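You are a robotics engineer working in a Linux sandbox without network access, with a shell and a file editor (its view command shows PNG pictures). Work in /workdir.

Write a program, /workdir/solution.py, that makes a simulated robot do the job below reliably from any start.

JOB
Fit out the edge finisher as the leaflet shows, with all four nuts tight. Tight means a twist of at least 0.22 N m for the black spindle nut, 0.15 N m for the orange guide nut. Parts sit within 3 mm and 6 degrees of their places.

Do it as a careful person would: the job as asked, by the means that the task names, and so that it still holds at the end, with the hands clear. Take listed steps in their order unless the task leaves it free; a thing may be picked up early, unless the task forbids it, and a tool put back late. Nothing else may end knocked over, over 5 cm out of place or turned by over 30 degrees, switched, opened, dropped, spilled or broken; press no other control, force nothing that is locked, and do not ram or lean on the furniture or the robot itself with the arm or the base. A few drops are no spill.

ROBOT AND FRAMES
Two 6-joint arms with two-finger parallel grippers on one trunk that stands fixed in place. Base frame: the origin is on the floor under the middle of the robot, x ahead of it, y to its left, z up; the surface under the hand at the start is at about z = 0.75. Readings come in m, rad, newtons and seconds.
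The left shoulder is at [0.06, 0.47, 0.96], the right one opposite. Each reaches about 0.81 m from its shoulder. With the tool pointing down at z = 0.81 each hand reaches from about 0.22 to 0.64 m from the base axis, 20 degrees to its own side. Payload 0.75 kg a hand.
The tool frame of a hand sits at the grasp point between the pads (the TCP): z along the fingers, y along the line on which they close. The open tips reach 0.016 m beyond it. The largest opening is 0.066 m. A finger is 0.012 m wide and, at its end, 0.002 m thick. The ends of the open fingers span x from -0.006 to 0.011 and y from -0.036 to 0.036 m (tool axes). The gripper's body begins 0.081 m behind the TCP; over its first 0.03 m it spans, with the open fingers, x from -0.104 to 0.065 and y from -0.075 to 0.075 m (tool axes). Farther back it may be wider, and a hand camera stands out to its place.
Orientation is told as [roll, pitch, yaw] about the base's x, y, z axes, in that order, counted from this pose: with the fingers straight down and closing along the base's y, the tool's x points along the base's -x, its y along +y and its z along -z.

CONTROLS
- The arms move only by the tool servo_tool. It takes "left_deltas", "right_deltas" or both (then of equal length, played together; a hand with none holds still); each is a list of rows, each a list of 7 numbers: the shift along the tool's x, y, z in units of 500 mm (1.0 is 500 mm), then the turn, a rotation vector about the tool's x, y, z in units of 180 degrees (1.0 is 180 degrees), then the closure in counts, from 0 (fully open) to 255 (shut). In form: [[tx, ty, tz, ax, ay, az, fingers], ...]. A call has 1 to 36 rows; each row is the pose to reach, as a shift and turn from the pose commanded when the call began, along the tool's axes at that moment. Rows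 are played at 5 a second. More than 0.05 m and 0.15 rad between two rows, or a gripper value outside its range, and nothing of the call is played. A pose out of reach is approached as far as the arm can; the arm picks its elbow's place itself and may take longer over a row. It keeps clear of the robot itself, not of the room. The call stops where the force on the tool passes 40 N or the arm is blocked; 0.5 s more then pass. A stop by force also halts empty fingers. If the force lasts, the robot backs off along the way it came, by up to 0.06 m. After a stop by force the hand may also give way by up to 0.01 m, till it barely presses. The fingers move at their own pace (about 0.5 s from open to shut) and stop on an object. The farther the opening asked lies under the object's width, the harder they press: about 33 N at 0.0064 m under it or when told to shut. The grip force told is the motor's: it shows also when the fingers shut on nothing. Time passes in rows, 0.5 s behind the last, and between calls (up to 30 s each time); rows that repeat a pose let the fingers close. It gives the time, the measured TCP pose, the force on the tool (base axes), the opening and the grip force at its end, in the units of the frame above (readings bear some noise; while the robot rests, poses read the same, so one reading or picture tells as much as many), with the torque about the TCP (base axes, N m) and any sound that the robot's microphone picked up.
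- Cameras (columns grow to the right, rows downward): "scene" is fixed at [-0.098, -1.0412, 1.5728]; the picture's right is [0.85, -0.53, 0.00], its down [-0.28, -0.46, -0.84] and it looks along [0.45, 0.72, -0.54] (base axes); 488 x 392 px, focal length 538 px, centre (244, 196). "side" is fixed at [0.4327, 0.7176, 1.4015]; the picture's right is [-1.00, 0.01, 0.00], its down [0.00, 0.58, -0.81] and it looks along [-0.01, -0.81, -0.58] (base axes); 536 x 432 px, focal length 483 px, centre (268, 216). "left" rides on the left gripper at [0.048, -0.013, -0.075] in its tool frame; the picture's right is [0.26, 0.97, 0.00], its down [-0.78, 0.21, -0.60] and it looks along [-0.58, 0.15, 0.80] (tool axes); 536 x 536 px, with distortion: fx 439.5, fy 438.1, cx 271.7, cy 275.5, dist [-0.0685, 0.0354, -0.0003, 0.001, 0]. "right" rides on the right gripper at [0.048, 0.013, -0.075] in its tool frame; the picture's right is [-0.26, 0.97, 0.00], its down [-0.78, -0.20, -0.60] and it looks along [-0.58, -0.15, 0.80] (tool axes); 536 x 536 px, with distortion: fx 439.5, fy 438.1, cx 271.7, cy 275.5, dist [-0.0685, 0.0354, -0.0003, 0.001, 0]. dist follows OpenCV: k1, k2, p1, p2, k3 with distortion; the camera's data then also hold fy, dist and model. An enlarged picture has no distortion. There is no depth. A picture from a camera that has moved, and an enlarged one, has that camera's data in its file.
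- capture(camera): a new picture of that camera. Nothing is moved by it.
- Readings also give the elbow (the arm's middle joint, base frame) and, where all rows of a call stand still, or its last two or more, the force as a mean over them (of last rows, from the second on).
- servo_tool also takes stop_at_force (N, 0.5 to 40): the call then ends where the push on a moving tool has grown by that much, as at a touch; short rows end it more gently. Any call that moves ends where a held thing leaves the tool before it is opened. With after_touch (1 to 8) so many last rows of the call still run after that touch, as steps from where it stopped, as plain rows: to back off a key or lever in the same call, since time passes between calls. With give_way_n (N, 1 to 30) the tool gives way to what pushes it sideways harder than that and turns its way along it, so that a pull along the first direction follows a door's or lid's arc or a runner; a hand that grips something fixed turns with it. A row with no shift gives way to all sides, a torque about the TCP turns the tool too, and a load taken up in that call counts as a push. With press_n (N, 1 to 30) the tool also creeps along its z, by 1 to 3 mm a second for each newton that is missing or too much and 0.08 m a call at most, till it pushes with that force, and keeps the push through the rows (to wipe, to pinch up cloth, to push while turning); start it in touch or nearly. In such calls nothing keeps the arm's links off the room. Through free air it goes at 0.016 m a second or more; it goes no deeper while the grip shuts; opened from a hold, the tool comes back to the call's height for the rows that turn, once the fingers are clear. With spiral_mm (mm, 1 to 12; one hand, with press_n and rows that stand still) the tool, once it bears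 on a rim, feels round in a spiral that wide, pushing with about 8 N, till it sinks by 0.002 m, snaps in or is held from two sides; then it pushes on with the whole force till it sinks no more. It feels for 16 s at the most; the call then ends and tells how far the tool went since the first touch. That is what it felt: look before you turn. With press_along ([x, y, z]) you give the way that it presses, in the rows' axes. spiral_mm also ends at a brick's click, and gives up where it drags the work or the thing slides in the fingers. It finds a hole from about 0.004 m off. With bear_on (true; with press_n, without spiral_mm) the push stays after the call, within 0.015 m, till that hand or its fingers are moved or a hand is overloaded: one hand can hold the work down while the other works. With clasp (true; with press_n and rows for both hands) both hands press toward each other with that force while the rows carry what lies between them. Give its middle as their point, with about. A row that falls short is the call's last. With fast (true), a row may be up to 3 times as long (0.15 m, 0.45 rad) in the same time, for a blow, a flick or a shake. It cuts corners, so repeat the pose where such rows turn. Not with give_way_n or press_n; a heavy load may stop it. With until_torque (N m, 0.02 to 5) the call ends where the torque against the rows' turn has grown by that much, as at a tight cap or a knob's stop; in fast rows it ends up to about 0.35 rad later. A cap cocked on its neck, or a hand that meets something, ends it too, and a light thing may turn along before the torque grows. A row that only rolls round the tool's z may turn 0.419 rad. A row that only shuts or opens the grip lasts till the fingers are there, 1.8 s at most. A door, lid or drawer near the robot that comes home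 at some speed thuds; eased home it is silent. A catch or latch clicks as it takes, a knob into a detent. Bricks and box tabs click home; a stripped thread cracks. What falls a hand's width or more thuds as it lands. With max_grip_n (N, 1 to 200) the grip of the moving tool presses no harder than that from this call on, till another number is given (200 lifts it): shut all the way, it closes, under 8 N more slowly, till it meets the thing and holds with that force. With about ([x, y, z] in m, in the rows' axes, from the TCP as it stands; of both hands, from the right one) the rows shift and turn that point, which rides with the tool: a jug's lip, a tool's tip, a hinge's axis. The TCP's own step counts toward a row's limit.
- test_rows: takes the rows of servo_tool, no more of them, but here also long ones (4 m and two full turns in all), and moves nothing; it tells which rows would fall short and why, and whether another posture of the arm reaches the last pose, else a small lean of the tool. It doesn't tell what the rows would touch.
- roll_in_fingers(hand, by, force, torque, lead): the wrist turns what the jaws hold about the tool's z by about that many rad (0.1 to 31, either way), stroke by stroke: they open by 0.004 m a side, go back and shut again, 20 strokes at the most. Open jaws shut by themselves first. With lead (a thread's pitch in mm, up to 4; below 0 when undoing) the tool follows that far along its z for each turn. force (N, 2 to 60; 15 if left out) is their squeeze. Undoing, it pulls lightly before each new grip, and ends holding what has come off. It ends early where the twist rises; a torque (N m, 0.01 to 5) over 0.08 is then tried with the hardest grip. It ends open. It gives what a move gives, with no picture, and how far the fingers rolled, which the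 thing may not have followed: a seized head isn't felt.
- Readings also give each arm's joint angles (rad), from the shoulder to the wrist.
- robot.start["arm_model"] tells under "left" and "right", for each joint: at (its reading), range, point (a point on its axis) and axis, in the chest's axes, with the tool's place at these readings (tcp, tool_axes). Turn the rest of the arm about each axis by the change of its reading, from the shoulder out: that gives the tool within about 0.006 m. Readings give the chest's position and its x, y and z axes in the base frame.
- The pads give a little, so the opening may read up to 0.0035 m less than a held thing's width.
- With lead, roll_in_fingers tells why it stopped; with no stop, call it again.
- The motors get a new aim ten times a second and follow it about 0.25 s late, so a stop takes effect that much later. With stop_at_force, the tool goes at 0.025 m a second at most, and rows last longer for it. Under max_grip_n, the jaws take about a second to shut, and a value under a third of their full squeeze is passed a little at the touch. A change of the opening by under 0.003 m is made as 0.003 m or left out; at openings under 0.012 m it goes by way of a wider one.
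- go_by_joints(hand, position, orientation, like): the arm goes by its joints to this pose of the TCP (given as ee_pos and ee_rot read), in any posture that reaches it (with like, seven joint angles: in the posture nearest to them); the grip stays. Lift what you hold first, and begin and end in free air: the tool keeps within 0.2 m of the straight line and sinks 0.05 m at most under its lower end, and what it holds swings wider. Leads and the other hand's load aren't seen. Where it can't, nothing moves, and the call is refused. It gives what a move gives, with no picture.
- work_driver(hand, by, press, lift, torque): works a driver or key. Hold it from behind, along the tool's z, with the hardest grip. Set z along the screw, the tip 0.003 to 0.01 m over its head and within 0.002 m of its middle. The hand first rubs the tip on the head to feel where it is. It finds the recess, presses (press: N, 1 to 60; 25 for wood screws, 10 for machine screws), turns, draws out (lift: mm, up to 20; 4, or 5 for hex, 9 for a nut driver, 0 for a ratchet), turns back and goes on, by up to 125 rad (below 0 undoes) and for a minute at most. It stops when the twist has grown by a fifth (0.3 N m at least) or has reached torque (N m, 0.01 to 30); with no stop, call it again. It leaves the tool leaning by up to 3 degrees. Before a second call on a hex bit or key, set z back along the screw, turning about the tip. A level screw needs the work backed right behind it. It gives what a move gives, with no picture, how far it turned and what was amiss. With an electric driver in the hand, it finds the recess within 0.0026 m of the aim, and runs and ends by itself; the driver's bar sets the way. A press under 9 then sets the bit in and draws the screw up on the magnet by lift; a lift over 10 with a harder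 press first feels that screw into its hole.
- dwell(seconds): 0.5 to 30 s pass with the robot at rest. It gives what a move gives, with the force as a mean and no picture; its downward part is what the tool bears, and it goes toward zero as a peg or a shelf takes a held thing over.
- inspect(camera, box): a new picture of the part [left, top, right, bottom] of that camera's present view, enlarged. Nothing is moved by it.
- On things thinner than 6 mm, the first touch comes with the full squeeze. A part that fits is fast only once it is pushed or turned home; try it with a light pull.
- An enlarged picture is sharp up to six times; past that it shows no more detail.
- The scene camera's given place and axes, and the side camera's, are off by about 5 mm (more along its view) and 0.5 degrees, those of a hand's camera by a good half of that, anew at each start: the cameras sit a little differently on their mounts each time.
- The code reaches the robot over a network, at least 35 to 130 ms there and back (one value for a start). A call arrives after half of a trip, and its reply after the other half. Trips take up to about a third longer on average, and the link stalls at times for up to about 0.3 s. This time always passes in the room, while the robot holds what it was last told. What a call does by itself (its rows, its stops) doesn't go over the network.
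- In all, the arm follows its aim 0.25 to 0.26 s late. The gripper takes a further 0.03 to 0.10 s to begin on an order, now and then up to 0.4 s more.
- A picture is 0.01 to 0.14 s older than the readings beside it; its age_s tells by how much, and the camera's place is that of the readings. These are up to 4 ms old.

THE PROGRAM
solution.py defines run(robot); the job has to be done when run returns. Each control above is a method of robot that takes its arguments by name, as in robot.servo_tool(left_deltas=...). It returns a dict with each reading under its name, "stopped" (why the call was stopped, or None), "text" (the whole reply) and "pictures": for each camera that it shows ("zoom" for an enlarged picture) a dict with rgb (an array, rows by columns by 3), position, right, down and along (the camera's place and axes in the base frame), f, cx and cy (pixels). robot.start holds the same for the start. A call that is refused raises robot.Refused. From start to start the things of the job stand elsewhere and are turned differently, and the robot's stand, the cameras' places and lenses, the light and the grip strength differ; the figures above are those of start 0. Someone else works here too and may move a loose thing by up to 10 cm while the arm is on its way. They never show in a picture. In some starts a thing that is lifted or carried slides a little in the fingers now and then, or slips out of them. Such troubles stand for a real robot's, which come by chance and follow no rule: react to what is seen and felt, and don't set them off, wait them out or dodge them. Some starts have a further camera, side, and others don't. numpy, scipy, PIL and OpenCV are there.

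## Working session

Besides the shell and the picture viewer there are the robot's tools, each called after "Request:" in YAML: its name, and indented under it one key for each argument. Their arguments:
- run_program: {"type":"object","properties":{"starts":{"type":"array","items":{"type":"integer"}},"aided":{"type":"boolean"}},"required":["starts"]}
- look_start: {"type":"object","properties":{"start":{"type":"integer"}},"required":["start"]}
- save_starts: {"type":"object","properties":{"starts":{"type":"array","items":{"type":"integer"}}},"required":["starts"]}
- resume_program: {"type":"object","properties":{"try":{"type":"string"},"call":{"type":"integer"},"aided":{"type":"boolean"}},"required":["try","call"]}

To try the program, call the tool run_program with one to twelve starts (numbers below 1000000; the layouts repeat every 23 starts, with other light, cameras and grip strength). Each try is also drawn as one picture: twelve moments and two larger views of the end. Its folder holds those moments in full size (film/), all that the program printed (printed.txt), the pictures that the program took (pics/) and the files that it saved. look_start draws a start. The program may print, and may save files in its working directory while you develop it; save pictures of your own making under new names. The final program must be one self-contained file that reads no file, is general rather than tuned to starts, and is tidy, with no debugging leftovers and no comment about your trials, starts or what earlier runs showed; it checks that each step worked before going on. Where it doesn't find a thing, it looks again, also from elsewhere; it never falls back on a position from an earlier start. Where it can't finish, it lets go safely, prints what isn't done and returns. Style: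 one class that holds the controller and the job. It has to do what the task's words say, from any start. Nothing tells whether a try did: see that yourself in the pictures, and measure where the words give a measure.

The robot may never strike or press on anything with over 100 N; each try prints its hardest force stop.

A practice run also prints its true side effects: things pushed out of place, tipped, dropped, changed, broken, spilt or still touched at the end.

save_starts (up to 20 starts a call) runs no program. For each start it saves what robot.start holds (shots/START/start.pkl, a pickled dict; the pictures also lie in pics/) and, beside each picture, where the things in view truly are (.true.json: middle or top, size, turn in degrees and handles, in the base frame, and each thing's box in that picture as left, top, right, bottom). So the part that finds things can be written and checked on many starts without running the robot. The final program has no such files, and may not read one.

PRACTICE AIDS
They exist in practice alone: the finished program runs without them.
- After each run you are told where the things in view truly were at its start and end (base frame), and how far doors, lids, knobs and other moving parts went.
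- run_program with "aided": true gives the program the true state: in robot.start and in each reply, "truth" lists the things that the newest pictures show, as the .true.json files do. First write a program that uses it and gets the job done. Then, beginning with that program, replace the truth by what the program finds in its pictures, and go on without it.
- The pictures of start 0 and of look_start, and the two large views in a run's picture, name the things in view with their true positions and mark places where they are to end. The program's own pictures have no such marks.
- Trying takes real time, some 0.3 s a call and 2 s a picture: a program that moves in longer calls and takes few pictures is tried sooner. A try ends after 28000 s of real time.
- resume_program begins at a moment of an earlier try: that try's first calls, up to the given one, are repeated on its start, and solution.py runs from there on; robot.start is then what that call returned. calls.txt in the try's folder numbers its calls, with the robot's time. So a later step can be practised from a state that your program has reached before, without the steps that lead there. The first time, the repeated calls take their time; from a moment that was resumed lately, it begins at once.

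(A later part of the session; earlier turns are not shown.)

```bash
cd /workdir; cat src/35_survey.py src/40_room.py src/45_plan.py
```

```text
    # ---------------------------------------------------------------------------------------- survey

    def survey(self):
        """Look over the table, from more and more places, until every part that is still needed is found. Tells what is not."""
        views = []
        for swing, lean, drop in ((0.0, -0.3, 0), (0.3, -0.1, 30), (-0.3, 0.1, 50)):
            for hand, arm in self.arm.items():
                self.ask_opening(hand, OPEN)
                for x, y, yaw, more in ((-90, 270, 0.4, 0), (-90, 270, 0, 0), (-90, 150, 0, 0), (0, 270, -1, 0),
                                        (-170, 270, -1.5, 0), (-170, 70, -1.5, 0), (170, 270, -1.5, 0.3)):
                    target = apply(self.machine, (x, arm.side * y, -PLATE_HEIGHT))
                    self.travel(hand, self.viewpoint(hand, target, arm.side * (yaw + swing), lean + more, LOOKOUT_HEIGHT - drop),
                                exactly=False)
                    views.append(self.look(hand))
            missing = self.take_stock(views)
            if not missing:
                break
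        return missing

    def overhead(self, view, images, height):
        """Maps, with cells of 2 mm, of what these images hold at a height of the machine's frame; where it shows well."""
        size = (MAP[1] + 1, MAP[0] + 1)
        points = np.dstack([*np.meshgrid(*[np.linspace(-half, half, half // 4 + 1) for half in MAP], indexing="ij"),
                            np.full(np.array(MAP) // 4 + 1, height)])
        relative = inverse(view.camera) @ self.machine
        seen, eye = apply(relative, points), inverse(relative)[:3, 3]
        steep = eye[2] - height > 0.6 * np.linalg.norm(seen, axis=2)
        coarse = np.dstack([self.pixels(view, seen), steep & ~behind_machine(points, eye)]).astype("f4")
        fine = cv2.warpAffine(coarse, np.float32([[4, 0, 0], [0, 4, 0]]), size)
        clear = cv2.remap((~view.blocked).astype("f4"), fine[..., 0], fine[..., 1], cv2.INTER_LINEAR)
        return [sample(image, fine) for image in images], (clear > 0.99) & (fine[..., 2] > 0.7)

    def tints(self, view):
        """The picture's colours counted from that of the table's wood, or None if too little of it shows."""
        logs = np.log(cv2.GaussianBlur(view.rgb, (0, 0), 0.8) + 8)
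        tints = np.dstack([logs.mean(2), logs[..., 0] - logs[..., 1], logs[..., 1] - logs[..., 2]])
        (colours,), shows = self.overhead(view, [tints], -PLATE_HEIGHT)
        near = np.s_[MAP[0] // 2 - 120:MAP[0] // 2 + 75:3, MAP[1] // 2 - 170:MAP[1] // 2 + 170:3]
        colours = colours[near][shows[near]]
        if len(colours) < 200:
            return None
        warmth = colours[:, 1:].sum(1)
        return tints - np.median(colours[np.abs(warmth - np.percentile(warmth, 75)) < 0.15], 0)

    def paint(self, pictures, tint, height):
        """Maps of how many pictures show this colour at a height, and of how many show the place at all."""
        layers = [self.overhead(view, [agreement(tints, tint)], height) for view, tints in pictures]
        return sum(agrees * shows for (agrees,), shows in layers), sum(shows.astype("f4") for _, shows in layers)

    @staticmethod
    def stencil(kind, yaw):
        """Masks of a part's top and of a band round it."""
        shape = PARTS[kind]
        half = (shape.face + (GUIDE_HALF_LENGTH - shape.radius) * (kind == "guide"), shape.face)
        count = round(half[0] / 2 + 7)
        points = np.abs(lattice((2 * count, 2 * count, 0), 2) @ turn(UP * yaw))[:, :2]
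        spot = np.linalg.norm(points, axis=1)
        margin = (points - half).max(1) if kind in ("wax", "guide") else spot - shape.face
        top = (margin < -0.5) & ((spot > shape.mouth + 0.5) | (not shape.mouth) | (kind == "guide"))
        return [mask.reshape(2 * count + 1, -1).astype("f4") for mask in (top, (margin > 3) & (margin < 8))]

    def candidates(self, pictures, kind, ground, count):
        """The places on the table or on the plate where the colours look most like this part's top."""
        agreed, seen = self.paint(pictures, TINTS[kind], ground + PARTS[kind].height)
        agreed, seen = agreed / np.maximum(seen, 1), np.minimum(seen, 1)
        yaws = np.radians({"guide": np.arange(0, 180, 4), "wax": np.arange(0, 90, 15)}.get(kind, [0]))
        scores = []
        for yaw in yaws:
            inside, around = (cv2.filter2D(agreed, -1, mask) / np.maximum(cv2.filter2D(seen, -1, mask), 0.6 * mask.sum())
                              for mask in self.stencil(kind, yaw))
            scores.append(inside - around)
        cells = lattice(MAP, 2.0).reshape(*seen.shape, 2)
        allowed = (np.abs(cells) < BODY).all(2) == (ground == 0)
        for x, y, radius, _ in SITES.values():
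            allowed &= np.linalg.norm(cells - (x, y), axis=2) > radius + 5
        which, scores = np.argmax(scores, 0), np.max(scores, 0) * allowed
        for _ in range(count):
            at = np.unravel_index(scores.argmax(), scores.shape)
            if scores[at] > 0.2:
                yield scores[at], pose(turn(UP * yaws[which[at]]), (*cells[at], ground))
            scores[np.linalg.norm(cells - cells[at], axis=2) < 1.5 * PARTS[kind].radius] = 0

    def showing(self, view, part, camera=None):
        """The share of a part's top that shows to the camera of this view, or would from another place."""
        shape = PARTS[part.kind]
        spots = [centre for centre, *_ in self.cylinders(part.kind, part.place)]
        rim = np.vstack([arc(spot, 0.9 * shape.face, part.place[2, 3] + shape.height + 1.1, 0, 2 * np.pi, 12)[0] for spot in spots])
        relative = inverse(view.camera if camera is None else camera) @ self.machine
        seen, eye = apply(relative, rim), inverse(relative)[:3, 3]
        others = [other for other in self.fitted + self.loose if other is not part]
        return (self.in_sight(view, seen, self.pixels(view, seen)) & ~behind_machine(rim, eye)
                & ~self.behind_parts(rim, eye, others)).mean()

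    def confirm(self, part, views):
        """Fit a part's edges in the pictures that show it best. Corrects its place and tells how well they fit."""
        guesses = [(self.showing(view, part), inverse(view.camera) @ self.machine @ part.place, view) for view in views]
        guesses.sort(key=lambda guess: np.linalg.norm(guess[1][:3, 3]) / 500 - guess[0])
        fits = [(self.fit_part(view, part.kind, guess, self.doubt(part.kind, 4), 5), view)
                for shows, guess, view in guesses[:4] if shows > 0.5]
        fits = sorted(fits, key=lambda pair: -pair[0].share)[:2]
        if not fits:
            return 0.0
        places = [inverse(self.machine) @ view.camera @ fit.pose for fit, view in fits]
        part.place = pose(turn(UP * heading(places[0][:, 0])), [*np.mean(places, 0)[:2, 3], part.place[2, 3]])
        return np.mean([fit.share for fit, _ in fits])

    @staticmethod
    def doubt(kind, sideways):
        """The spread for fitting a part that stands on level ground."""
        return [sideways, sideways, 0.05, 0.001, 0.001, {"wax": 0.05, "guide": 0.015}.get(kind, 0.0002) * sideways]

    def take_stock(self, views):
        """Find the parts that are not yet fitted and map all else that stands about. Tells what is missing."""
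        pictures = [(view, tints) for view in views if (tints := self.tints(view)) is not None]
        missing = [step.kind for step in STEPS[len(self.fitted):]]
        self.loose = []
        for ground in (-PLATE_HEIGHT, 0.0):
            found = []
            for kind in sorted(set(missing)):
                for likeness, place in self.candidates(pictures, kind, ground, missing.count(kind) + 3):
                    part = SimpleNamespace(kind=kind, place=place)
                    share = self.confirm(part, views)
                    part.score = likeness + 2 * share if share > 0.4 else 0
                    found.append(part)
            for part in sorted(found, key=lambda part: -part.score):
                if part.kind in missing and part.score > 1.45 and all(self.apart(part, other) for other in self.loose):
                    self.loose.append(part)
                    missing.remove(part.kind)
        self.map_clutter(pictures)
        return missing

    def apart(self, part, other):
        return all(np.linalg.norm(a[0] - b[0]) > 0.7 * (a[1] + b[1])
                   for a in self.cylinders(part.kind, part.place) for b in self.cylinders(other.kind, other.place))

    def map_clutter(self, pictures):
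        """Whatever is not bare table is taken for a low thing or, at the back, for a sheet that leans backward."""
        wood, _ = self.paint(pictures, WOOD, -PLATE_HEIGHT)
        bench, seen = self.paint(pictures, BENCH, -PLATE_HEIGHT)
        bare = cv2.warpAffine(((wood > 0.7) | (bench > 0.8 * seen)).astype("u1"), np.float32([[2, 0, 0], [0, 2, 0]]),
                              self.clutter.shape[::-1], flags=cv2.INTER_NEAREST)
        bare[self.footprint(pose(), np.add(BODY, 4))] = 1
        for part in self.loose:
            for centre, radius, *_ in self.cylinders(part.kind, part.place):
                bare[self.footprint(pose(None, (*centre, 0)), radius + 5)] = 1
        _, labels, sizes, _ = cv2.connectedComponentsWithStats(cv2.morphologyEx(bare, cv2.MORPH_CLOSE, disc(4)))
        covered = labels != 1 + sizes[1:, cv2.CC_STAT_AREA].argmax()
        large = cv2.morphologyEx(covered.astype("u1"), cv2.MORPH_OPEN, np.ones((45, 45), "u1"))
        depth = np.zeros(large.shape, "f4")
        for row in range(MAP[0] + 100, len(depth)):
            depth[row] = (depth[row - 1] + 1) * large[row]
        heights = np.maximum(np.where(large, 35, 6 * covered), np.minimum(10 * np.ceil(0.21 * depth), 270))
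        self.clutter = (heights - PLATE_HEIGHT).astype("f4")

    # ---------------------------------------------------------------------------- room for the hands

    def footprint(self, place, size):
        """The map's cells under a round thing of this radius, or under a box of these half sizes."""
        cells = lattice([np.linalg.norm(size) + 1] * 2, 1.0) + np.rint(place[:2, 3])
        offsets = (cells - place[:2, 3]) @ place[:2, :2]
        inside = (np.abs(offsets) <= size).all(1) if np.ndim(size) else np.linalg.norm(offsets, axis=1) <= size
        return self.cells(cells[inside])

    @staticmethod
    def cells(points):
        index = np.clip(np.rint(points[..., :2]) + MAP, 0, np.multiply(MAP, 2)).astype(int)
        return index[..., 0], index[..., 1]

    def relief(self, without=None):
        """A map, with cells of 1 mm, of how high things stand in the machine's frame."""
        things = [(pose(), BODY, 0), (pose(None, (*SWITCH[:2], 0)), SWITCH[2:4], SWITCH[4])]
        things += [(pose(None, (x, y, 0)), (size, size) if site == "square socket" else size, top)
                   for site, (x, y, size, top) in SITES.items() if site != "studs"]
        for part in self.fitted + self.loose:
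            if part is not without:
                radius, height = PARTS[part.kind][:2]
                size = {"wax": (radius, radius), "guide": (GUIDE_HALF_LENGTH, radius)}.get(part.kind, radius)
                things.append((part.place, size, part.place[2, 3] + height))
        heights = self.clutter.copy()
        for place, size, top in things:
            cells = self.footprint(place, size)
            heights[cells] = np.maximum(heights[cells], top)
        return heights

    def hand_points(self, hand, width):
        """Points on the fingers, the rail, the camera, the housing across from it and the wrist, in the tip frame."""
        points = []
        for side in (1, -1):
            for rise in (0, 3, 7, 12, 17, 22, 27, 32, 37, 42, 47, 52, 58, 64, 72, 80):
                corners = self.finger_corners(width, side, min(rise, 66)) - UP * max(rise - 66, 0)
                points += [corners, (corners + np.roll(corners, 1, 0)) / 2]
        points += [lattice((26, 78, 0), 13) + (-2, 0, -89), lattice((39, 78, 0), 13) + (-6, 0, -125),
                   lattice((10, 10, 10), 10) + (46, -13 * self.arm[hand].side, -96),
                   lattice((26, 26, 0), 13) + (-88, 0, -110), lattice((0, 26, 13), 13) + (-120, 0, -140),
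                   lattice((45, 45, 0), 15) + (-4, 0, -165), lattice((45, 45, 0), 15) + (-4, 0, -215)]
        return np.vstack(points)

    def clearance(self, relief, tips, points):
        """For each pose of the fingers, how far to the side these points stay from all that is as high as they."""
        relative = (inverse(self.machine) @ tips).astype("f4")
        spots = points.astype("f4") @ relative[:, :3, :3].transpose(0, 2, 1) + relative[:, None, :3, 3]
        caution = -0.04 * points[:, 2]
        rows, columns = self.cells(spots)
        top, left = max(rows.min() - 25, 0), max(columns.min() - 25, 0)
        patch = relief[top:rows.max() + 25, left:columns.max() + 25]
        levels = np.unique(patch)
        room = [cv2.distanceTransform((patch < level).astype("u1"), cv2.DIST_L2, 5) for level in [*levels, np.inf]]
        above = np.searchsorted(levels, spots[..., 2] - caution)
        return np.minimum(np.array(room)[above, rows - top, columns - left] - caution, 20).min(1)

    def strain(self, hand, tips):
        """How awkward poses of the fingers are for the arm: infinite where it cannot take them."""
        arm = self.arm[hand]
        wrist = self.stretch(arm, tips)
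        distance = np.linalg.norm(wrist, axis=-1)
        roll = np.abs(self.roll(hand, tips))
        possible = (distance < REACH - 2) & (distance > 200) & (roll < 2.5) & (self.room_to_trunk(tips) > 1)
        return np.where(possible, (np.maximum(distance - 570, 0) / 16) ** 2 + (roll / 1.7) ** 2, np.inf)

    def roll(self, hand, tips):
        """How far the hand is turned away from the way the arm points."""
        wrist = self.stretch(self.arm[hand], tips)
        return wrap(np.arctan2(-tips[..., 0, 1], tips[..., 1, 1]) - np.arctan2(wrist[..., 1], wrist[..., 0]))

    def travel(self, hand, goal, exactly=True):
        """Go up, across and down to a pose, as high as the things on the way ask for; unless exactly, stay that high."""
        arm = self.arm[hand]
        for other in HANDS:
            if other != hand and not self.arm[other].parked:
                self.park(other)
        start = self.tip_pose(hand)
        if np.linalg.norm((goal - start)[:2, 3]) < 10 and np.linalg.norm(difference(start, goal)[3:]) < 0.08:
            return self.move(hand, [goal], 15)
        swing = (self.roll(hand, goal) + heading(self.stretch(arm, goal))
                 - self.roll(hand, start) - heading(self.stretch(arm, start)))
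        unswung = pose(turn(-UP * swing) @ goal[:3, :3], goal[:3, 3])
        step = difference(start, unswung)
        count = int(max(np.linalg.norm((goal - start)[:2, 3]) / 30, (abs(swing) + np.linalg.norm(step[3:])) / 0.11)) + 2
        path = [between(start, unswung, share) for share in np.linspace(0, 1, count)]
        path = [pose(turn(UP * swing * k / (count - 1)) @ tip[:3, :3], tip[:3, 3]) for k, tip in enumerate(path)]

        points = self.hand_points(hand, OPEN)
        if arm.held:
            rims = [arc(centre, radius, 0, 0, 2 * np.pi, 8)[0] for centre, radius, *_ in self.cylinders(arm.held.kind, pose())]
            points = np.vstack([points, apply(arm.held.pose, np.vstack(rims))])
        floor = np.maximum(cv2.dilate(self.relief(), np.ones((37, 37), "u1")), 0) + 14
        heights = []
        for tip in path:
            for _ in range(3):
                spots = apply(inverse(self.machine) @ self.within_reach(arm, tip), points)
                tip = shifted(tip, UP * max((floor[self.cells(spots)] - spots[:, 2]).max(), 0))
            heights.append(tip[2, 3])
        apart = np.abs(np.subtract.outer(*[np.arange(count)] * 2))
        heights = (np.array(heights) - 20 * np.maximum(apart - 1, 0)).max(1)
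        path = [shifted(tip, UP * (height - tip[2, 3])) for tip, height in zip(path, heights)]

        legs = [(path[:1], 20)] if heights[0] > start[2, 3] + 5 else []
        legs += [(path[1:], 40)] + ([([goal], 15)] if exactly and heights[-1] > goal[2, 3] + 1 else [])
        for tips, pace in legs:
            self.move(hand, tips, pace)

    def move(self, hand, tips, pace):
        """A move through free air."""
        stopped = self.follow(hand, tips, pace)
        if stopped:
            raise Setback(f"the {hand} arm was stopped: {stopped}")

    def park(self, hand):
        arm = self.arm[hand]
        home = pose(attitude(0, 0), arm.shoulder + (220, 0, 60))
        if self.tip_pose(hand)[2, 3] > LOOKOUT_HEIGHT - 60 or self.machine is None:
            self.follow(hand, [home])
        else:
            arm.parked = True
            self.travel(hand, home)
        arm.parked = True

    # -------------------------------------------------------------------------------------- planning

    @staticmethod
    def grasp(kind, lean, height):
        """The fingers' pose on a part, in its frame."""
        height += 3.4 * abs(np.sin(lean))
        return pose(attitude(0, lean), (min(PARTS[kind].height - height, 12) / 2 * np.tan(lean), 0, height))

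    def rate(self, hand, kind, tips, relief, lift):
        """The costs of these poses of the fingers round a part, and the room that they have."""
        cost = (self.strain(hand, tips) + self.strain(hand, pose(None, UP * lift) @ tips)) / 2
        room, possible = np.zeros(cost.shape), np.isfinite(cost)
        if possible.any():
            room[possible] = self.clearance(relief, tips[possible], self.hand_points(hand, 2 * (PARTS[kind].radius + SLACK)))
        return np.where(room > 1.5, cost + (np.maximum(10 - room, 0) / 3) ** 2, np.inf), room

    def berths(self, kind, place, relief, lift=50.0, gaps=(0,), grasps=None):
        """For each hand and grasp, the best way for it to face a part at this place or a small gap above."""
        count = {"wax": 4, "guide": 2}.get(kind, 36)
        places = np.array([place @ pose(turn(UP * 2 * np.pi * k / count), UP * gap) for gap in gaps for k in range(count)])
        grasps = grasps or [(self.grasp(kind, lean, height), (lean / 0.2) ** 2 / 2 + rank)
                            for lean in LEANS for rank, height in enumerate(GRIPS[kind])]
        tips = self.machine @ places @ np.array([grasp for grasp, _ in grasps])[:, None]
        result = []
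        for hand in HANDS:
            costs, rooms = self.rate(hand, kind, tips, relief, lift)
            for (grasp, effort), cost, room in zip(grasps, costs + np.repeat(gaps, count) / 3, rooms):
                k = cost.argmin()
                result.append(SimpleNamespace(hand=hand, grasp=grasp, place=places[k], cost=cost[k] + effort,
                                              width=2 * (PARTS[kind].radius + np.clip(SLACK + 0.6 * (room[k] - 4), SLACK, 9))))
        return result

    def free_spots(self, kind, relief):
        """Some places on the bare table, near the robot, where a part can stand."""
        taken = (relief > -PLATE_HEIGHT).astype("u1")
        if kind == "guide":
            taken = cv2.dilate(taken, np.ones((1, 2 * int(GUIDE_HALF_LENGTH) - 50), "u1"))
        spots = lattice((90, 400, 0), 10) + (330, 0, TABLE)
        places = apply(inverse(self.machine), spots)
        room = cv2.distanceTransform(1 - taken, cv2.DIST_L2, 5)[self.cells(places)] - PARTS[kind].radius
        score = np.where(room > 16, np.minimum(room, 35) - np.abs(spots[:, 1]) / 10 - spots[:, 0] / 20, -np.inf)
        for _ in range(6):
            best = score.argmax()
            if np.isfinite(score[best]):
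                yield pose(turn(UP * np.pi / 2), places[best])
            score[np.linalg.norm(spots - spots[best], axis=1) < 55] = -np.inf

    def plan(self, step):
        """The cheapest move of a part toward its site: straight there, or to where another grasp can take it on."""
        def cheapest(part, sources, goals, further=0.0):
            source, goal = min(zip(sources, goals), key=lambda pair: pair[0].cost + pair[1].cost)
            return SimpleNamespace(part=part, source=source, goal=goal, final=not further, cost=source.cost + goal.cost + further)

        x, y, _, top = SITES[step.site]
        low = top - 4 if step.kind in PITCH else step.seat
        relief = self.relief()
        goals = self.berths(step.kind, pose(turn(UP * np.pi / 2), (x, y, low)), relief, top + 12 - low, (0, 5, 10))
        sources = [(part, self.berths(part.kind, part.place, self.relief(part))) for part in self.loose if part.kind == step.kind]
        if not sources:
            raise Setback(f"no {step.kind} is to be seen")
        plans = [cheapest(*source, goals) for source in sources]
        if min(plan.cost for plan in plans) > RELAY_COST:
            for spot in self.free_spots(step.kind, relief):
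                stops = self.berths(step.kind, spot, relief)
                plans += [cheapest(*source, stops, cheapest(None, stops, goals).cost + RELAY_COST) for source in sources]
        best = min(plans, key=lambda plan: plan.cost)
        if np.isinf(best.cost):
            raise Setback(f"there is no room to take the {step.kind} to its place")
        return best

    def plan_strokes(self, nut, seat):
        """The hand, its grasp and the falling run of yaws that turn a nut farthest in one stroke."""
        relief, options = self.relief(nut), []
        seated = pose(None, (*nut.place[:2, 3], seat))
        for hand, arm in self.arm.items():
            yaws = heading(apply(inverse(self.machine), arm.shoulder) * -1 + seated[:3, 3]) + np.arange(2.4, -2.45, -0.1)
            for lean in (0.0, 0.1, 0.2, 0.3, 0.4, 0.5):
                grasp = self.grasp(nut.kind, lean, GRIPS[nut.kind][0])
                tips = np.array([self.machine @ seated @ pose(turn(UP * yaw)) @ grasp for yaw in yaws])
                cost, room = self.rate(hand, nut.kind, tips, relief, nut.place[2, 3] - seat)
                good = np.r_[False, (cost < 7) & (room > 4), False]
                for first, last in np.flatnonzero(np.diff(good)).reshape(-1, 2):
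                    options.append(SimpleNamespace(hand=hand, grasp=grasp, yaws=yaws[first:last],
                                                   worth=(last - first - 1) * (1 - 1.2 * lean) / (1 + cost[first:last].mean() / 8)))
        if not options:
            raise Setback(f"there is no room to turn the {nut.kind}")
        return max(options, key=lambda option: option.worth)
```

```bash
cd /workdir; cat src/20_fit.py src/30_parts.py
```

```text
    # -------------------------------------------------------------------------------------- pictures

    @staticmethod
    def given_pose(picture):
        axes = np.array([picture["right"], picture["down"], picture["along"]], float).T
        return pose(Rotation.from_matrix(axes).as_matrix(), 1000 * np.array(picture["position"]))

    def look(self, hand):
        """Take a picture with a hand's camera and prepare it for finding edges."""
        return self.make_view(hand, self.call("capture", camera=hand)["pictures"][hand])

    def look_closely(self, hand, point, radius):
        """An enlarged picture of what lies round a point, given in the camera's frame."""
        plain = SimpleNamespace(picture=self.robot.start["pictures"][hand])
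        size = plain.picture["rgb"].shape[0]
        half = int(np.clip(plain.picture["f"] * radius / point[2], size / 10, size / 2))
        left, top = np.clip(self.pixels(plain, point) - half, 0, size - 2 * half).astype(int).tolist()
        reply = self.call("inspect", camera=hand, box=[left, top, left + 2 * half, top + 2 * half])
        return self.make_view(hand, reply["pictures"]["zoom"])

    def make_view(self, hand, picture):
        rgb = picture["rgb"].astype("f4")
        red, green, blue = cv2.split(rgb)
        pale = 0.7 * blue + 0.3 * green - 0.6 * np.maximum(red - blue, 0)
        lifted = 16 * np.sqrt(rgb + 6)
        grey = lifted.mean(2, keepdims=True)
        channels = cv2.GaussianBlur(np.dstack([pale, 0.58 * grey + 1.2 * (lifted - grey)]), (0, 0), 0.7)
        arm = self.arm[hand]
        view = SimpleNamespace(picture=picture, rgb=rgb, channels=channels, hand=hand, angles=self.read_angles(hand),
                               tool=self.given_pose(picture) @ inverse(arm.mount))
        view.camera = self.camera_pose(arm, view.tool, view.angles)
        view.blocked = self.finger_mask(view, self.opening(hand))
        return view

    @staticmethod
    def pixels(view, points):
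        """Where points, given in the camera's frame, lie in the picture."""
        picture = view.picture
        flat = points[..., :2] / np.maximum(points[..., 2:], 1.0)
        if "dist" in picture:
            k1, k2, p1, p2, k3 = picture["dist"]
            x, y = flat[..., 0], flat[..., 1]
            r2 = np.minimum(x * x + y * y, 1.5)
            gain = 1 + r2 * (k1 + r2 * (k2 + r2 * k3))
            flat = np.stack([x * gain + 2 * p1 * x * y + p2 * (r2 + 2 * x * x),
                             y * gain + 2 * p2 * x * y + p1 * (r2 + 2 * y * y)], -1)
        return flat * (picture["f"], picture.get("fy", picture["f"])) + (picture["cx"] - 0.5, picture["cy"] - 0.5)

    @staticmethod
    def in_sight(view, points, pixels):
        height, width = view.blocked.shape
        inside = (points[..., 2] > 15) & (pixels.min(-1) > 3) & (pixels[..., 0] < width - 4) & (pixels[..., 1] < height - 4)
        at = np.where(inside[..., None], pixels, 0).astype(int)
        return inside & ~view.blocked[at[..., 1], at[..., 0]]

    def project_edges(self, view, relative, points, tangents):
        """Edge points in the camera's frame, their pixels and their outward normals in the picture."""
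        seen = apply(relative, points)
        pixels = self.pixels(view, seen)
        step = self.pixels(view, apply(relative, points + 0.1 * tangents)) - pixels
        step /= np.linalg.norm(step, axis=1)[:, None] + 1e-12
        return seen, pixels, np.stack([-step[:, 1], step[:, 0]], 1)

    @staticmethod
    def scan(view, pixels, normals, polarity, span):
        """Offsets and strengths of the edges that cross each normal."""
        offsets = np.arange(-span - 1, span + 1.1, 0.5)
        line = pixels[:, None] + offsets[None, :, None] * normals[:, None]
        across = normals[:, None, ::-1] * (1, -1)
        profile = sum(sample(view.channels, line + k * across) for k in (-1, 0, 1)) / 3
        drop = profile[:, :-2] - profile[:, 2:]
        slope = np.where(polarity[:, None] == 0, np.linalg.norm(drop[..., 1:], axis=2), drop[..., 0] * polarity[:, None])
        before, here, after = slope[:, :-2], slope[:, 1:-1], slope[:, 2:]
        peak = (here > before) & (here >= after) & (here > 2.5)
        fine = 0.25 * (before - after) / np.minimum(before - 2 * here + after, -1e-6)
        return offsets[2:-2] + np.where(peak, fine, 0), np.where(peak, here / (np.abs(here) + 10), 0)

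    def seek(self, view, edges, guess, shifts, grain):
        """Score shifts of a thing, given in its own axes, by the contrast across its edges."""
        smooth = cv2.GaussianBlur(view.channels[..., 1:], (0, 0), grain)
        across, down = (cv2.Sobel(smooth, cv2.CV_32F, *order) * (grain / 4) for order in ((1, 0), (0, 1)))
        tensor = np.dstack([(across * across).sum(2), 2 * (across * down).sum(2), (down * down).sum(2)])
        points, tangents, _ = edges(inverse(guess)[:3, 3])
        seen, _, normals = self.project_edges(view, guess, points, tangents)
        seen = seen + (shifts @ guess[:3, :3].T)[:, None]
        pixels = self.pixels(view, seen)
        squares = np.stack([normals[:, 0] ** 2, normals[:, 0] * normals[:, 1], normals[:, 1] ** 2], 1)
        contrast = np.sqrt(np.maximum((sample(tensor, pixels) * squares).sum(2), 0))
        return np.where(self.in_sight(view, seen, pixels), contrast / (contrast + 12), 0.15).mean(1)

    def fit_edges(self, view, edges, guess, spread, span, start=None):
        """Fit a thing's pose in the camera's frame to the picture.

        edges(eye) gives its edge points as seen from a place in its own frame; spread is the doubt in
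        the guess, as six deviations or as a covariance, in its own axes.
        """
        prior = np.diag(1 / np.square(spread)) if np.ndim(spread) == 1 else np.linalg.inv(spread)
        fit = SimpleNamespace(pose=guess if start is None else start, support=0.0, share=0.0, information=0 * prior)
        for limit in [s for s in (30, 16, 9, 5) if s <= span] + [3, 2.5]:
            blur = 0.42 * limit if limit > 5 else 0.27 * limit
            points, tangents, polarity = edges(inverse(fit.pose)[:3, 3])
            seen, pixels, normals = self.project_edges(view, fit.pose, points, tangents)
            use = self.in_sight(view, seen, pixels)
            if use.sum() < 8:
                fit.support = fit.share = 0.0
                break
            points, pixels, normals = points[use], pixels[use], normals[use]
            offsets, strengths = self.scan(view, pixels, normals, polarity[use], limit)
            for _ in range(4):
                seen = apply(fit.pose, points)
                now = self.pixels(view, seen)
                gaps = offsets - ((now - pixels) * normals).sum(1)[:, None]
                votes = strengths * np.exp(-0.5 * (gaps / blur) ** 2)
                total = votes.sum(1)
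                weights, residuals = total / (total + 0.08), (votes * gaps).sum(1) / (total + 1e-9)
                rate = np.stack([((self.pixels(view, seen + 0.01 * axis) - now) * normals).sum(1) / 0.01
                                 for axis in fit.pose[:3, :3].T], 1)
                rate = np.hstack([rate, np.cross(points, rate)])
                fit.information = rate.T @ (rate * weights[:, None]) / blur ** 2
                pull = rate.T @ (weights * residuals) / blur ** 2 - prior @ difference(guess, fit.pose)
                fit.pose = fit.pose @ nudge(np.linalg.solve(fit.information + prior, pull))
            fit.support, fit.share = weights.sum(), weights.mean()
        return fit

    # --------------------------------------------------------------------------------------- fingers

    @staticmethod
    def finger_corners(width, side, rise):
        """The inner and outer corners of a finger's cross-section, this far above its end."""
        inner, outer = side * (width / 2 + 0.098 * rise), side * (width / 2 + 2.2 + 0.426 * rise)
        return np.array([[4.9 + 0.357 * rise, inner, -rise], [-4.9 - 0.357 * rise, inner, -rise],
                         [-4.9 - 0.205 * rise, outer, -rise], [4.9 + 0.205 * rise, outer, -rise]])

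    def finger_mask(self, view, width):
        mask = np.zeros(view.rgb.shape[:2], "u1")
        for side in (1, -1):
            corners = np.vstack([self.finger_corners(width, side, rise) for rise in range(0, 61, 10)])
            pixels = self.pixels(view, apply(self.arm[view.hand].tip, corners))
            cv2.fillConvexPoly(mask, cv2.convexHull(pixels.astype("i4")), 1)
        return cv2.dilate(mask, np.ones((9, 9), "u1")) > 0

    def finger_edges(self, width):
        edges = []
        for side in (1, -1):
            end, low, high = (self.finger_corners(width, side, rise) for rise in (0, 30, 45))
            for a, b, count in ((end[0], end[1], 6), (end[1], high[1], 24), (low[3], end[3], 24)):
                edges.append((segment(*(a, b)[::side], count), 0))
        return gather(edges)

    def find_fingers(self, hand):
        """Learn from their outlines where the fingers are in front of the camera."""
        arm = self.arm[hand]
        view = self.look(hand)
        arm.mount = inverse(self.read_tool(hand)) @ self.given_pose(view.picture)
        view.blocked[:] = False
        edges = self.finger_edges(self.opening(hand))
        guess = inverse(arm.mount) @ pose(None, TIP)
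        dark = cv2.GaussianBlur(np.log(view.rgb.max(2) + 10), (0, 0), 1.5)
        shifts = np.stack(np.meshgrid(*[np.arange(-8, 8.1, 1.0)] * 3), -1).reshape(-1, 3)
        seen, _, normals = self.project_edges(view, guess, *edges[:2])
        pixels = self.pixels(view, seen + shifts[:, None])
        contrast = np.clip(sample(dark, pixels + 5 * normals) - sample(dark, pixels - 5 * normals), -0.5, 0.8).mean(1)
        fit = self.fit_edges(view, lambda eye: edges, guess, [4, 4, 4, 0.005, 0.005, 0.005], 9,
                             shifted(guess, shifts[contrast.argmax()]))
        if fit.share > 0.6:
            arm.tip = fit.pose
        return fit.share > 0.6

    # --------------------------------------------------------------------------------------- machine

    def machine_edges(self, eye):
        """The edges of the machine that show from this place in its frame."""
        x, y = PLATE
        corners = [(x, -y, 0), (x, y, 0), (-x, y, 0), (-x, -y, 0)]
        groups = [[(segment(corners[i], corners[(i + 1) % 4], 40 if i % 2 else 60), 1) for i in range(4)]]
        solids = [None]
        for px, py, radius, height in POSTS.values():
            foot, first, _, second = cylinder_outline(eye, (px, py), radius - 0.1, 0, height - 1, 4)
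            groups.append([(foot, -1), (first, 0), (second, 0)])
            solids.append(((px, py), radius + 2, 0, height + 1))
        *centre, radius, height = ROUND_SOCKET
        groups.append([(edge, -1) for edge in cylinder_outline(eye, centre, radius, 0, height, 18)])
        solids.append((centre, radius + 2, 0, height + 1))
        *centre, half, height = SQUARE_SOCKET
        groups.append([(edge, -1) for edge in box_outline(eye, centre, half, 0, height, 4)[0]])
        solids.append((centre, 1.3 * half + 2, 0, height + 1))
        points, tangents, polarity = gather(sum(groups, []))
        owner = np.concatenate([np.full(sum(len(e[0]) for e, _ in group), i) for i, group in enumerate(groups)])
        shows = np.ones(len(points), bool)
        for i, solid in enumerate(solids):
            if solid:
                shows &= (owner == i) | ~hidden(points, eye, *solid)
        shows &= ~self.behind_parts(points, eye, self.fitted + self.parts_in_hand())
        return points[shows], tangents[shows], polarity[shows]

    def behind_parts(self, points, eye, parts):
        covered = np.zeros(len(points), bool)
        for part in parts:
            for centre, radius, low, high in self.cylinders(part.kind, part.place):
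                covered |= hidden(points, eye, centre, radius + 2, low - 1, high + 1)
        return covered

    def parts_in_hand(self):
        return [SimpleNamespace(kind=arm.held.kind, place=inverse(self.machine) @ self.tip_pose(hand) @ arm.held.pose)
                for hand, arm in self.arm.items() if arm.held]

    @staticmethod
    def cylinders(kind, place):
        """Upright cylinders that together cover a part."""
        radius, height = PARTS[kind][:2]
        spots = np.linspace(-1, 1, 15) * (GUIDE_HALF_LENGTH - 6) if kind == "guide" else [0]
        radius *= {"guide": 1.15, "wax": 1.35}.get(kind, 1)
        return [(apply(place, (x, 0, 0))[:2], radius, place[2, 3], place[2, 3] + height) for x in spots]

    def spot_machine(self, view):
        """Places where the picture shows a plain pale plate of the machine's size, the likeliest first."""
        cell = 4.0
        xs, ys = np.arange(150, 800, cell), np.arange(-450, 450, cell)
        grid = np.stack([*np.meshgrid(xs, ys, indexing="ij"), np.full((len(xs), len(ys)), TABLE + PLATE_HEIGHT)], -1)
        seen = apply(inverse(view.camera), grid)
        pixels = self.pixels(view, seen)
        red, green, blue = cv2.split(sample(view.rgb, pixels) + 1)
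        lit = self.in_sight(view, seen, pixels) & (green > 60)
        if lit.sum() < 2000:
            return
        wood = np.percentile((blue / red)[lit], 15)
        pale = lit * ((blue / red > 1.38 * wood) & (red / green > 0.85)) - 0.7 * (lit & (blue / red < 1.2 * wood))
        a, b = np.meshgrid(*[np.arange(-45, 46) * cell] * 2, indexing="ij")
        yaws, scores = np.radians(np.arange(-30, 31, 3)), []
        for yaw in yaws:
            margin = np.maximum(np.abs(a * np.cos(yaw) + b * np.sin(yaw)) - PLATE[0],
                                np.abs(b * np.cos(yaw) - a * np.sin(yaw)) - PLATE[1])
            inside, band = margin < 0, (margin >= 0) & (margin < 24)
            kernel = inside / inside.sum() - band / band.sum()
            scores.append(cv2.filter2D(pale, -1, kernel, borderType=cv2.BORDER_CONSTANT))
        scores = np.where(grid[..., 0] < REACH + 30, scores, -np.inf)
        for _ in range(3):
            k, i, j = np.unravel_index(scores.argmax(), scores.shape)
            scores[:, np.linalg.norm(grid - grid[i, j], axis=2) < 60] = -np.inf
            yield pose(turn(UP * yaws[k]), grid[i, j])

    def find_machine(self):
        """Look down from one place after another until the machine's edges fit a picture."""
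        for x, y, yaw in ((360, 130, -0.2), (340, 20, 0.0), (430, 250, -0.9), (430, 60, -1.2)):
            for hand, arm in self.arm.items():
                self.follow(hand, [pose(attitude(arm.side * yaw, -0.3), (x, arm.side * y, LOOKOUT_HEIGHT))])
                self.find_fingers(hand)
                view = self.look(hand)
                self.park(hand)
                for guess in self.spot_machine(view):
                    fit = self.search_machine(view, guess)
                    if fit.share > 0.7 and fit.support > 130:
                        found = view.camera @ fit.pose
                        self.machine = pose(turn(UP * heading(found[:, 0])), [*found[:2, 3], TABLE + PLATE_HEIGHT])
                        return
        raise Setback("the machine is not to be seen")

    def search_machine(self, view, machine):
        """Fit the machine in a picture whose camera pose is still some degrees in doubt."""
        guess = inverse(view.camera) @ machine
        smooth = cv2.GaussianBlur(view.channels[..., 0], (0, 0), 3)
        slopes = np.dstack([cv2.Sobel(smooth, cv2.CV_32F, *order) / 8 for order in ((1, 0), (0, 1))])
        points, tangents, polarity = self.machine_edges(inverse(guess)[:3, 3])
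        tilts = np.stack(np.meshgrid(*[np.arange(-0.2, 0.201, 0.01)] * 2, [0]), -1).reshape(-1, 3)
        tilts = Rotation.from_rotvec(tilts).as_matrix()
        starts = []
        for roll in np.arange(-0.15, 0.151, 0.03):
            rolled = pose(turn(UP * roll)) @ guess
            seen, _, normals = self.project_edges(view, rolled, points, tangents)
            seen = seen @ tilts.transpose(0, 2, 1)
            pixels = self.pixels(view, seen)
            drop = -(sample(slopes, pixels) * normals).sum(2) * polarity
            score = (np.tanh(drop / 4) * self.in_sight(view, seen, pixels)).sum(1)
            starts.append((score.max(), pose(tilts[score.argmax()]) @ rolled))
        starts.sort(key=lambda start: -start[0])
        fits = [self.fit_edges(view, self.machine_edges, guess, [50, 50, 50, 0.1, 0.1, 0.1], 16, start)
                for _, start in starts[:5]]
        return max(fits, key=lambda fit: fit.support)

    def calibrate(self):
        """Fit the arms' errors and the machine's place to all pictures of the machine so far."""
        arm_spread = np.r_[[2.0] * 3, [0.012] * 2, 0.02, 0.02, 0.02, 0.04, 0.04, 0.05, [3.0] * 3, [0.007] * 3]
        prior = 1 / np.r_[arm_spread, arm_spread, 50, 50, 0.5, 0.2] ** 2
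        floor = np.diag(np.r_[[0.3] * 3, [0.001] * 3] ** 2)
        for _ in range(3):
            values = np.r_[self.arm["left"].errors, self.arm["right"].errors,
                           0, 0, self.machine[2, 3] - TABLE - PLATE_HEIGHT, 0]
            normal, pull = np.diag(prior), -prior * values
            for sighting in self.sightings:
                arm = self.arm[sighting.hand]
                camera = self.camera_pose(arm, sighting.tool, sighting.angles)
                _, axes, points = self.forward(arm, sighting.angles)
                centre, rotation = self.machine[:3, 3], self.machine[:3, :3]
                turns = [(axis, points[0]) for axis in np.eye(3)[:2]] + list(zip(axes, points))
                rates = [np.r_[axis, 0, 0, 0] for axis in np.eye(3)]
                rates += [np.r_[np.cross(axis, centre - point), axis] for axis, point in turns]
                rates += [np.r_[axis, 0, 0, 0] for axis in camera[:3, :3].T]
                rates += [np.r_[np.cross(axis, centre - camera[:3, 3]), axis] for axis in camera[:3, :3].T]
                rate = np.zeros((len(prior), 6))
                first = 17 * HANDS.index(sighting.hand)
                rate[first:first + 17], rate[34:] = rates, -np.eye(6)[[0, 1, 2, 5]]
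                rate = np.hstack([rate[:, :3] @ rotation, rate[:, 3:] @ rotation]).T
                error = -difference(self.machine, camera @ sighting.fit.pose)
                weight = np.linalg.inv(np.linalg.inv(sighting.fit.information + 1e-6 * np.eye(6)) + floor)
                sighting.misfit = error @ weight @ error
                weight /= 1 + sighting.misfit / 40 if sighting.weighed else 1
                normal += rate.T @ weight @ rate
                pull += rate.T @ weight @ error
            step = np.linalg.solve(normal, pull)
            self.arm["left"].errors += step[:17]
            self.arm["right"].errors += step[17:34]
            self.machine = pose(turn(UP * step[37]) @ self.machine[:3, :3], self.machine[:3, 3] + step[34:37])
        for sighting in self.sightings:
            sighting.weighed = True

    def note_sighting(self, view, fit):
        self.sightings.append(SimpleNamespace(hand=view.hand, tool=view.tool, angles=view.angles, fit=fit, weighed=False))
        self.calibrate()
        view.camera = self.camera_pose(self.arm[view.hand], view.tool, view.angles)

    def viewpoint(self, hand, target, yaw, lean, height):
        """The fingers' pose at this height from which the camera has the target ahead of their ends."""
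        camera = pose(attitude(yaw, lean)) @ inverse(self.arm[hand].tip)
        ray = camera[:3, :3] @ (0, -0.2, 1)
        position = np.asarray(target) + ray * (height + camera[2, 3] - target[2]) / ray[2] - camera[:3, 3]
        return pose(attitude(yaw, lean), position)

    def learn_arm(self, hand):
        """Look at the machine from several postures to learn where the hand truly is."""
        arm = self.arm[hand]
        fingers_found, good = False, 0
        for yaw, lean, height in ((0.5, 0.0, 1010), (0.0, 0.0, 1000), (1.1, 0.1, 1000), (1.65, 0.15, 980), (0.8, -0.2, 975),
                                  (0.4, 0.35, 945), (-0.45, 0.15, 980), (0.75, 0.15, 950), (1.2, 0.35, 960)):
            self.follow(hand, [self.viewpoint(hand, self.machine[:3, 3], -arm.side * yaw, lean, height)])
            self.call("dwell", seconds=0.5)
            fingers_found = fingers_found or self.find_fingers(hand)
            view = self.look(hand)
            if good < 2:
                fit = self.search_machine(view, self.machine)
            else:
                fit = self.fit_edges(view, self.machine_edges, inverse(view.camera) @ self.machine, [8, 8, 8, 0.03, 0.03, 0.03], 16)
            if fit.share > 0.6 and fit.support > 70:
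                self.note_sighting(view, fit)
                good += 1
        self.park(hand)
        if good < 4 or not fingers_found:
            raise Setback(f"the {hand} hand's camera does not make out the machine and the fingers")

    # ----------------------------------------------------------------------------------------- parts

    @staticmethod
    def part_edges(kind, eye):
        """The edges of a part that show from this place in its frame."""
        shape, middle = PARTS[kind], np.zeros(2)
        if kind in ("wax", "guide"):
            half = (shape.face + (GUIDE_HALF_LENGTH - shape.radius) * (kind == "guide"), shape.face)
            edges = sum(box_outline(eye, middle, half, 0.3, shape.height - shape.drop, 3 if kind == "guide" else 1.5), [])
            edges += [arc((side * GUIDE_HOLE, 0), shape.mouth, shape.height, 0, 2 * np.pi, 24)
                      for side in (1, -1) if kind == "guide"]
            return gather([(edge, 0) for edge in edges])
        edges = [arc(middle, shape.face, shape.height, 0, 2 * np.pi, 60)]
        bevels = [(shape.rim, shape.drop, 1, 60)] if shape.rim else []
        if shape.mouth:
            edges.append(arc(middle, shape.mouth, shape.height, 0, 2 * np.pi, 30))
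            bevels.append((shape.mouth - 0.6, 0.6, -1, 30))
        for radius, drop, sense, count in bevels:
            points, tangents = arc(middle, radius, shape.height - drop, 0, 2 * np.pi, count)
            shows = ((sense * np.cross(tangents, UP) + UP) * (eye - points)).sum(1) > 0
            edges.append((points[shows], tangents[shows]))
        if shape.height > 17:
            foot, first, _, second = cylinder_outline(eye, middle, shape.radius, shape.drop, shape.height - 3, 12)
            edges += [foot, first, second]
        return gather([(edge, 0) for edge in edges])

    def fit_part(self, view, kind, guess, spread, reach=0.0, depth=0.0):
        """Fit a part to a picture, after a search this far to its sides and along the line of sight."""
        def edges(eye):
            points, tangents, polarity = self.part_edges(kind, eye)
            shows = ~behind_machine(apply(place, points) + 2 * UP, apply(place, eye))
            return points[shows], tangents[shows], polarity[shows]

        place, starts = inverse(self.machine) @ view.camera @ guess, [guess]
        if len(edges(inverse(guess)[:3, 3])[0]) < 20:
            return SimpleNamespace(pose=guess, support=0.0, share=0.0)
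        if reach:
            scale = view.picture["f"] / guess[2, 3]
            step = max(1.5 / scale, reach / 18)
            eye = inverse(guess)[:3, 3] - UP * PARTS[kind].height
            starts = []
            for nearer in lattice([depth], 2.0):
                shifts = lattice((reach, reach, 0), step) + nearer * eye / np.linalg.norm(eye)
                starts.append(guess @ pose(None, shifts[self.seek(view, edges, guess, shifts, 0.7 * step * scale).argmax()]))
        return max((self.fit_edges(view, edges, guess, spread, 5, start) for start in starts), key=lambda fit: fit.support)
```

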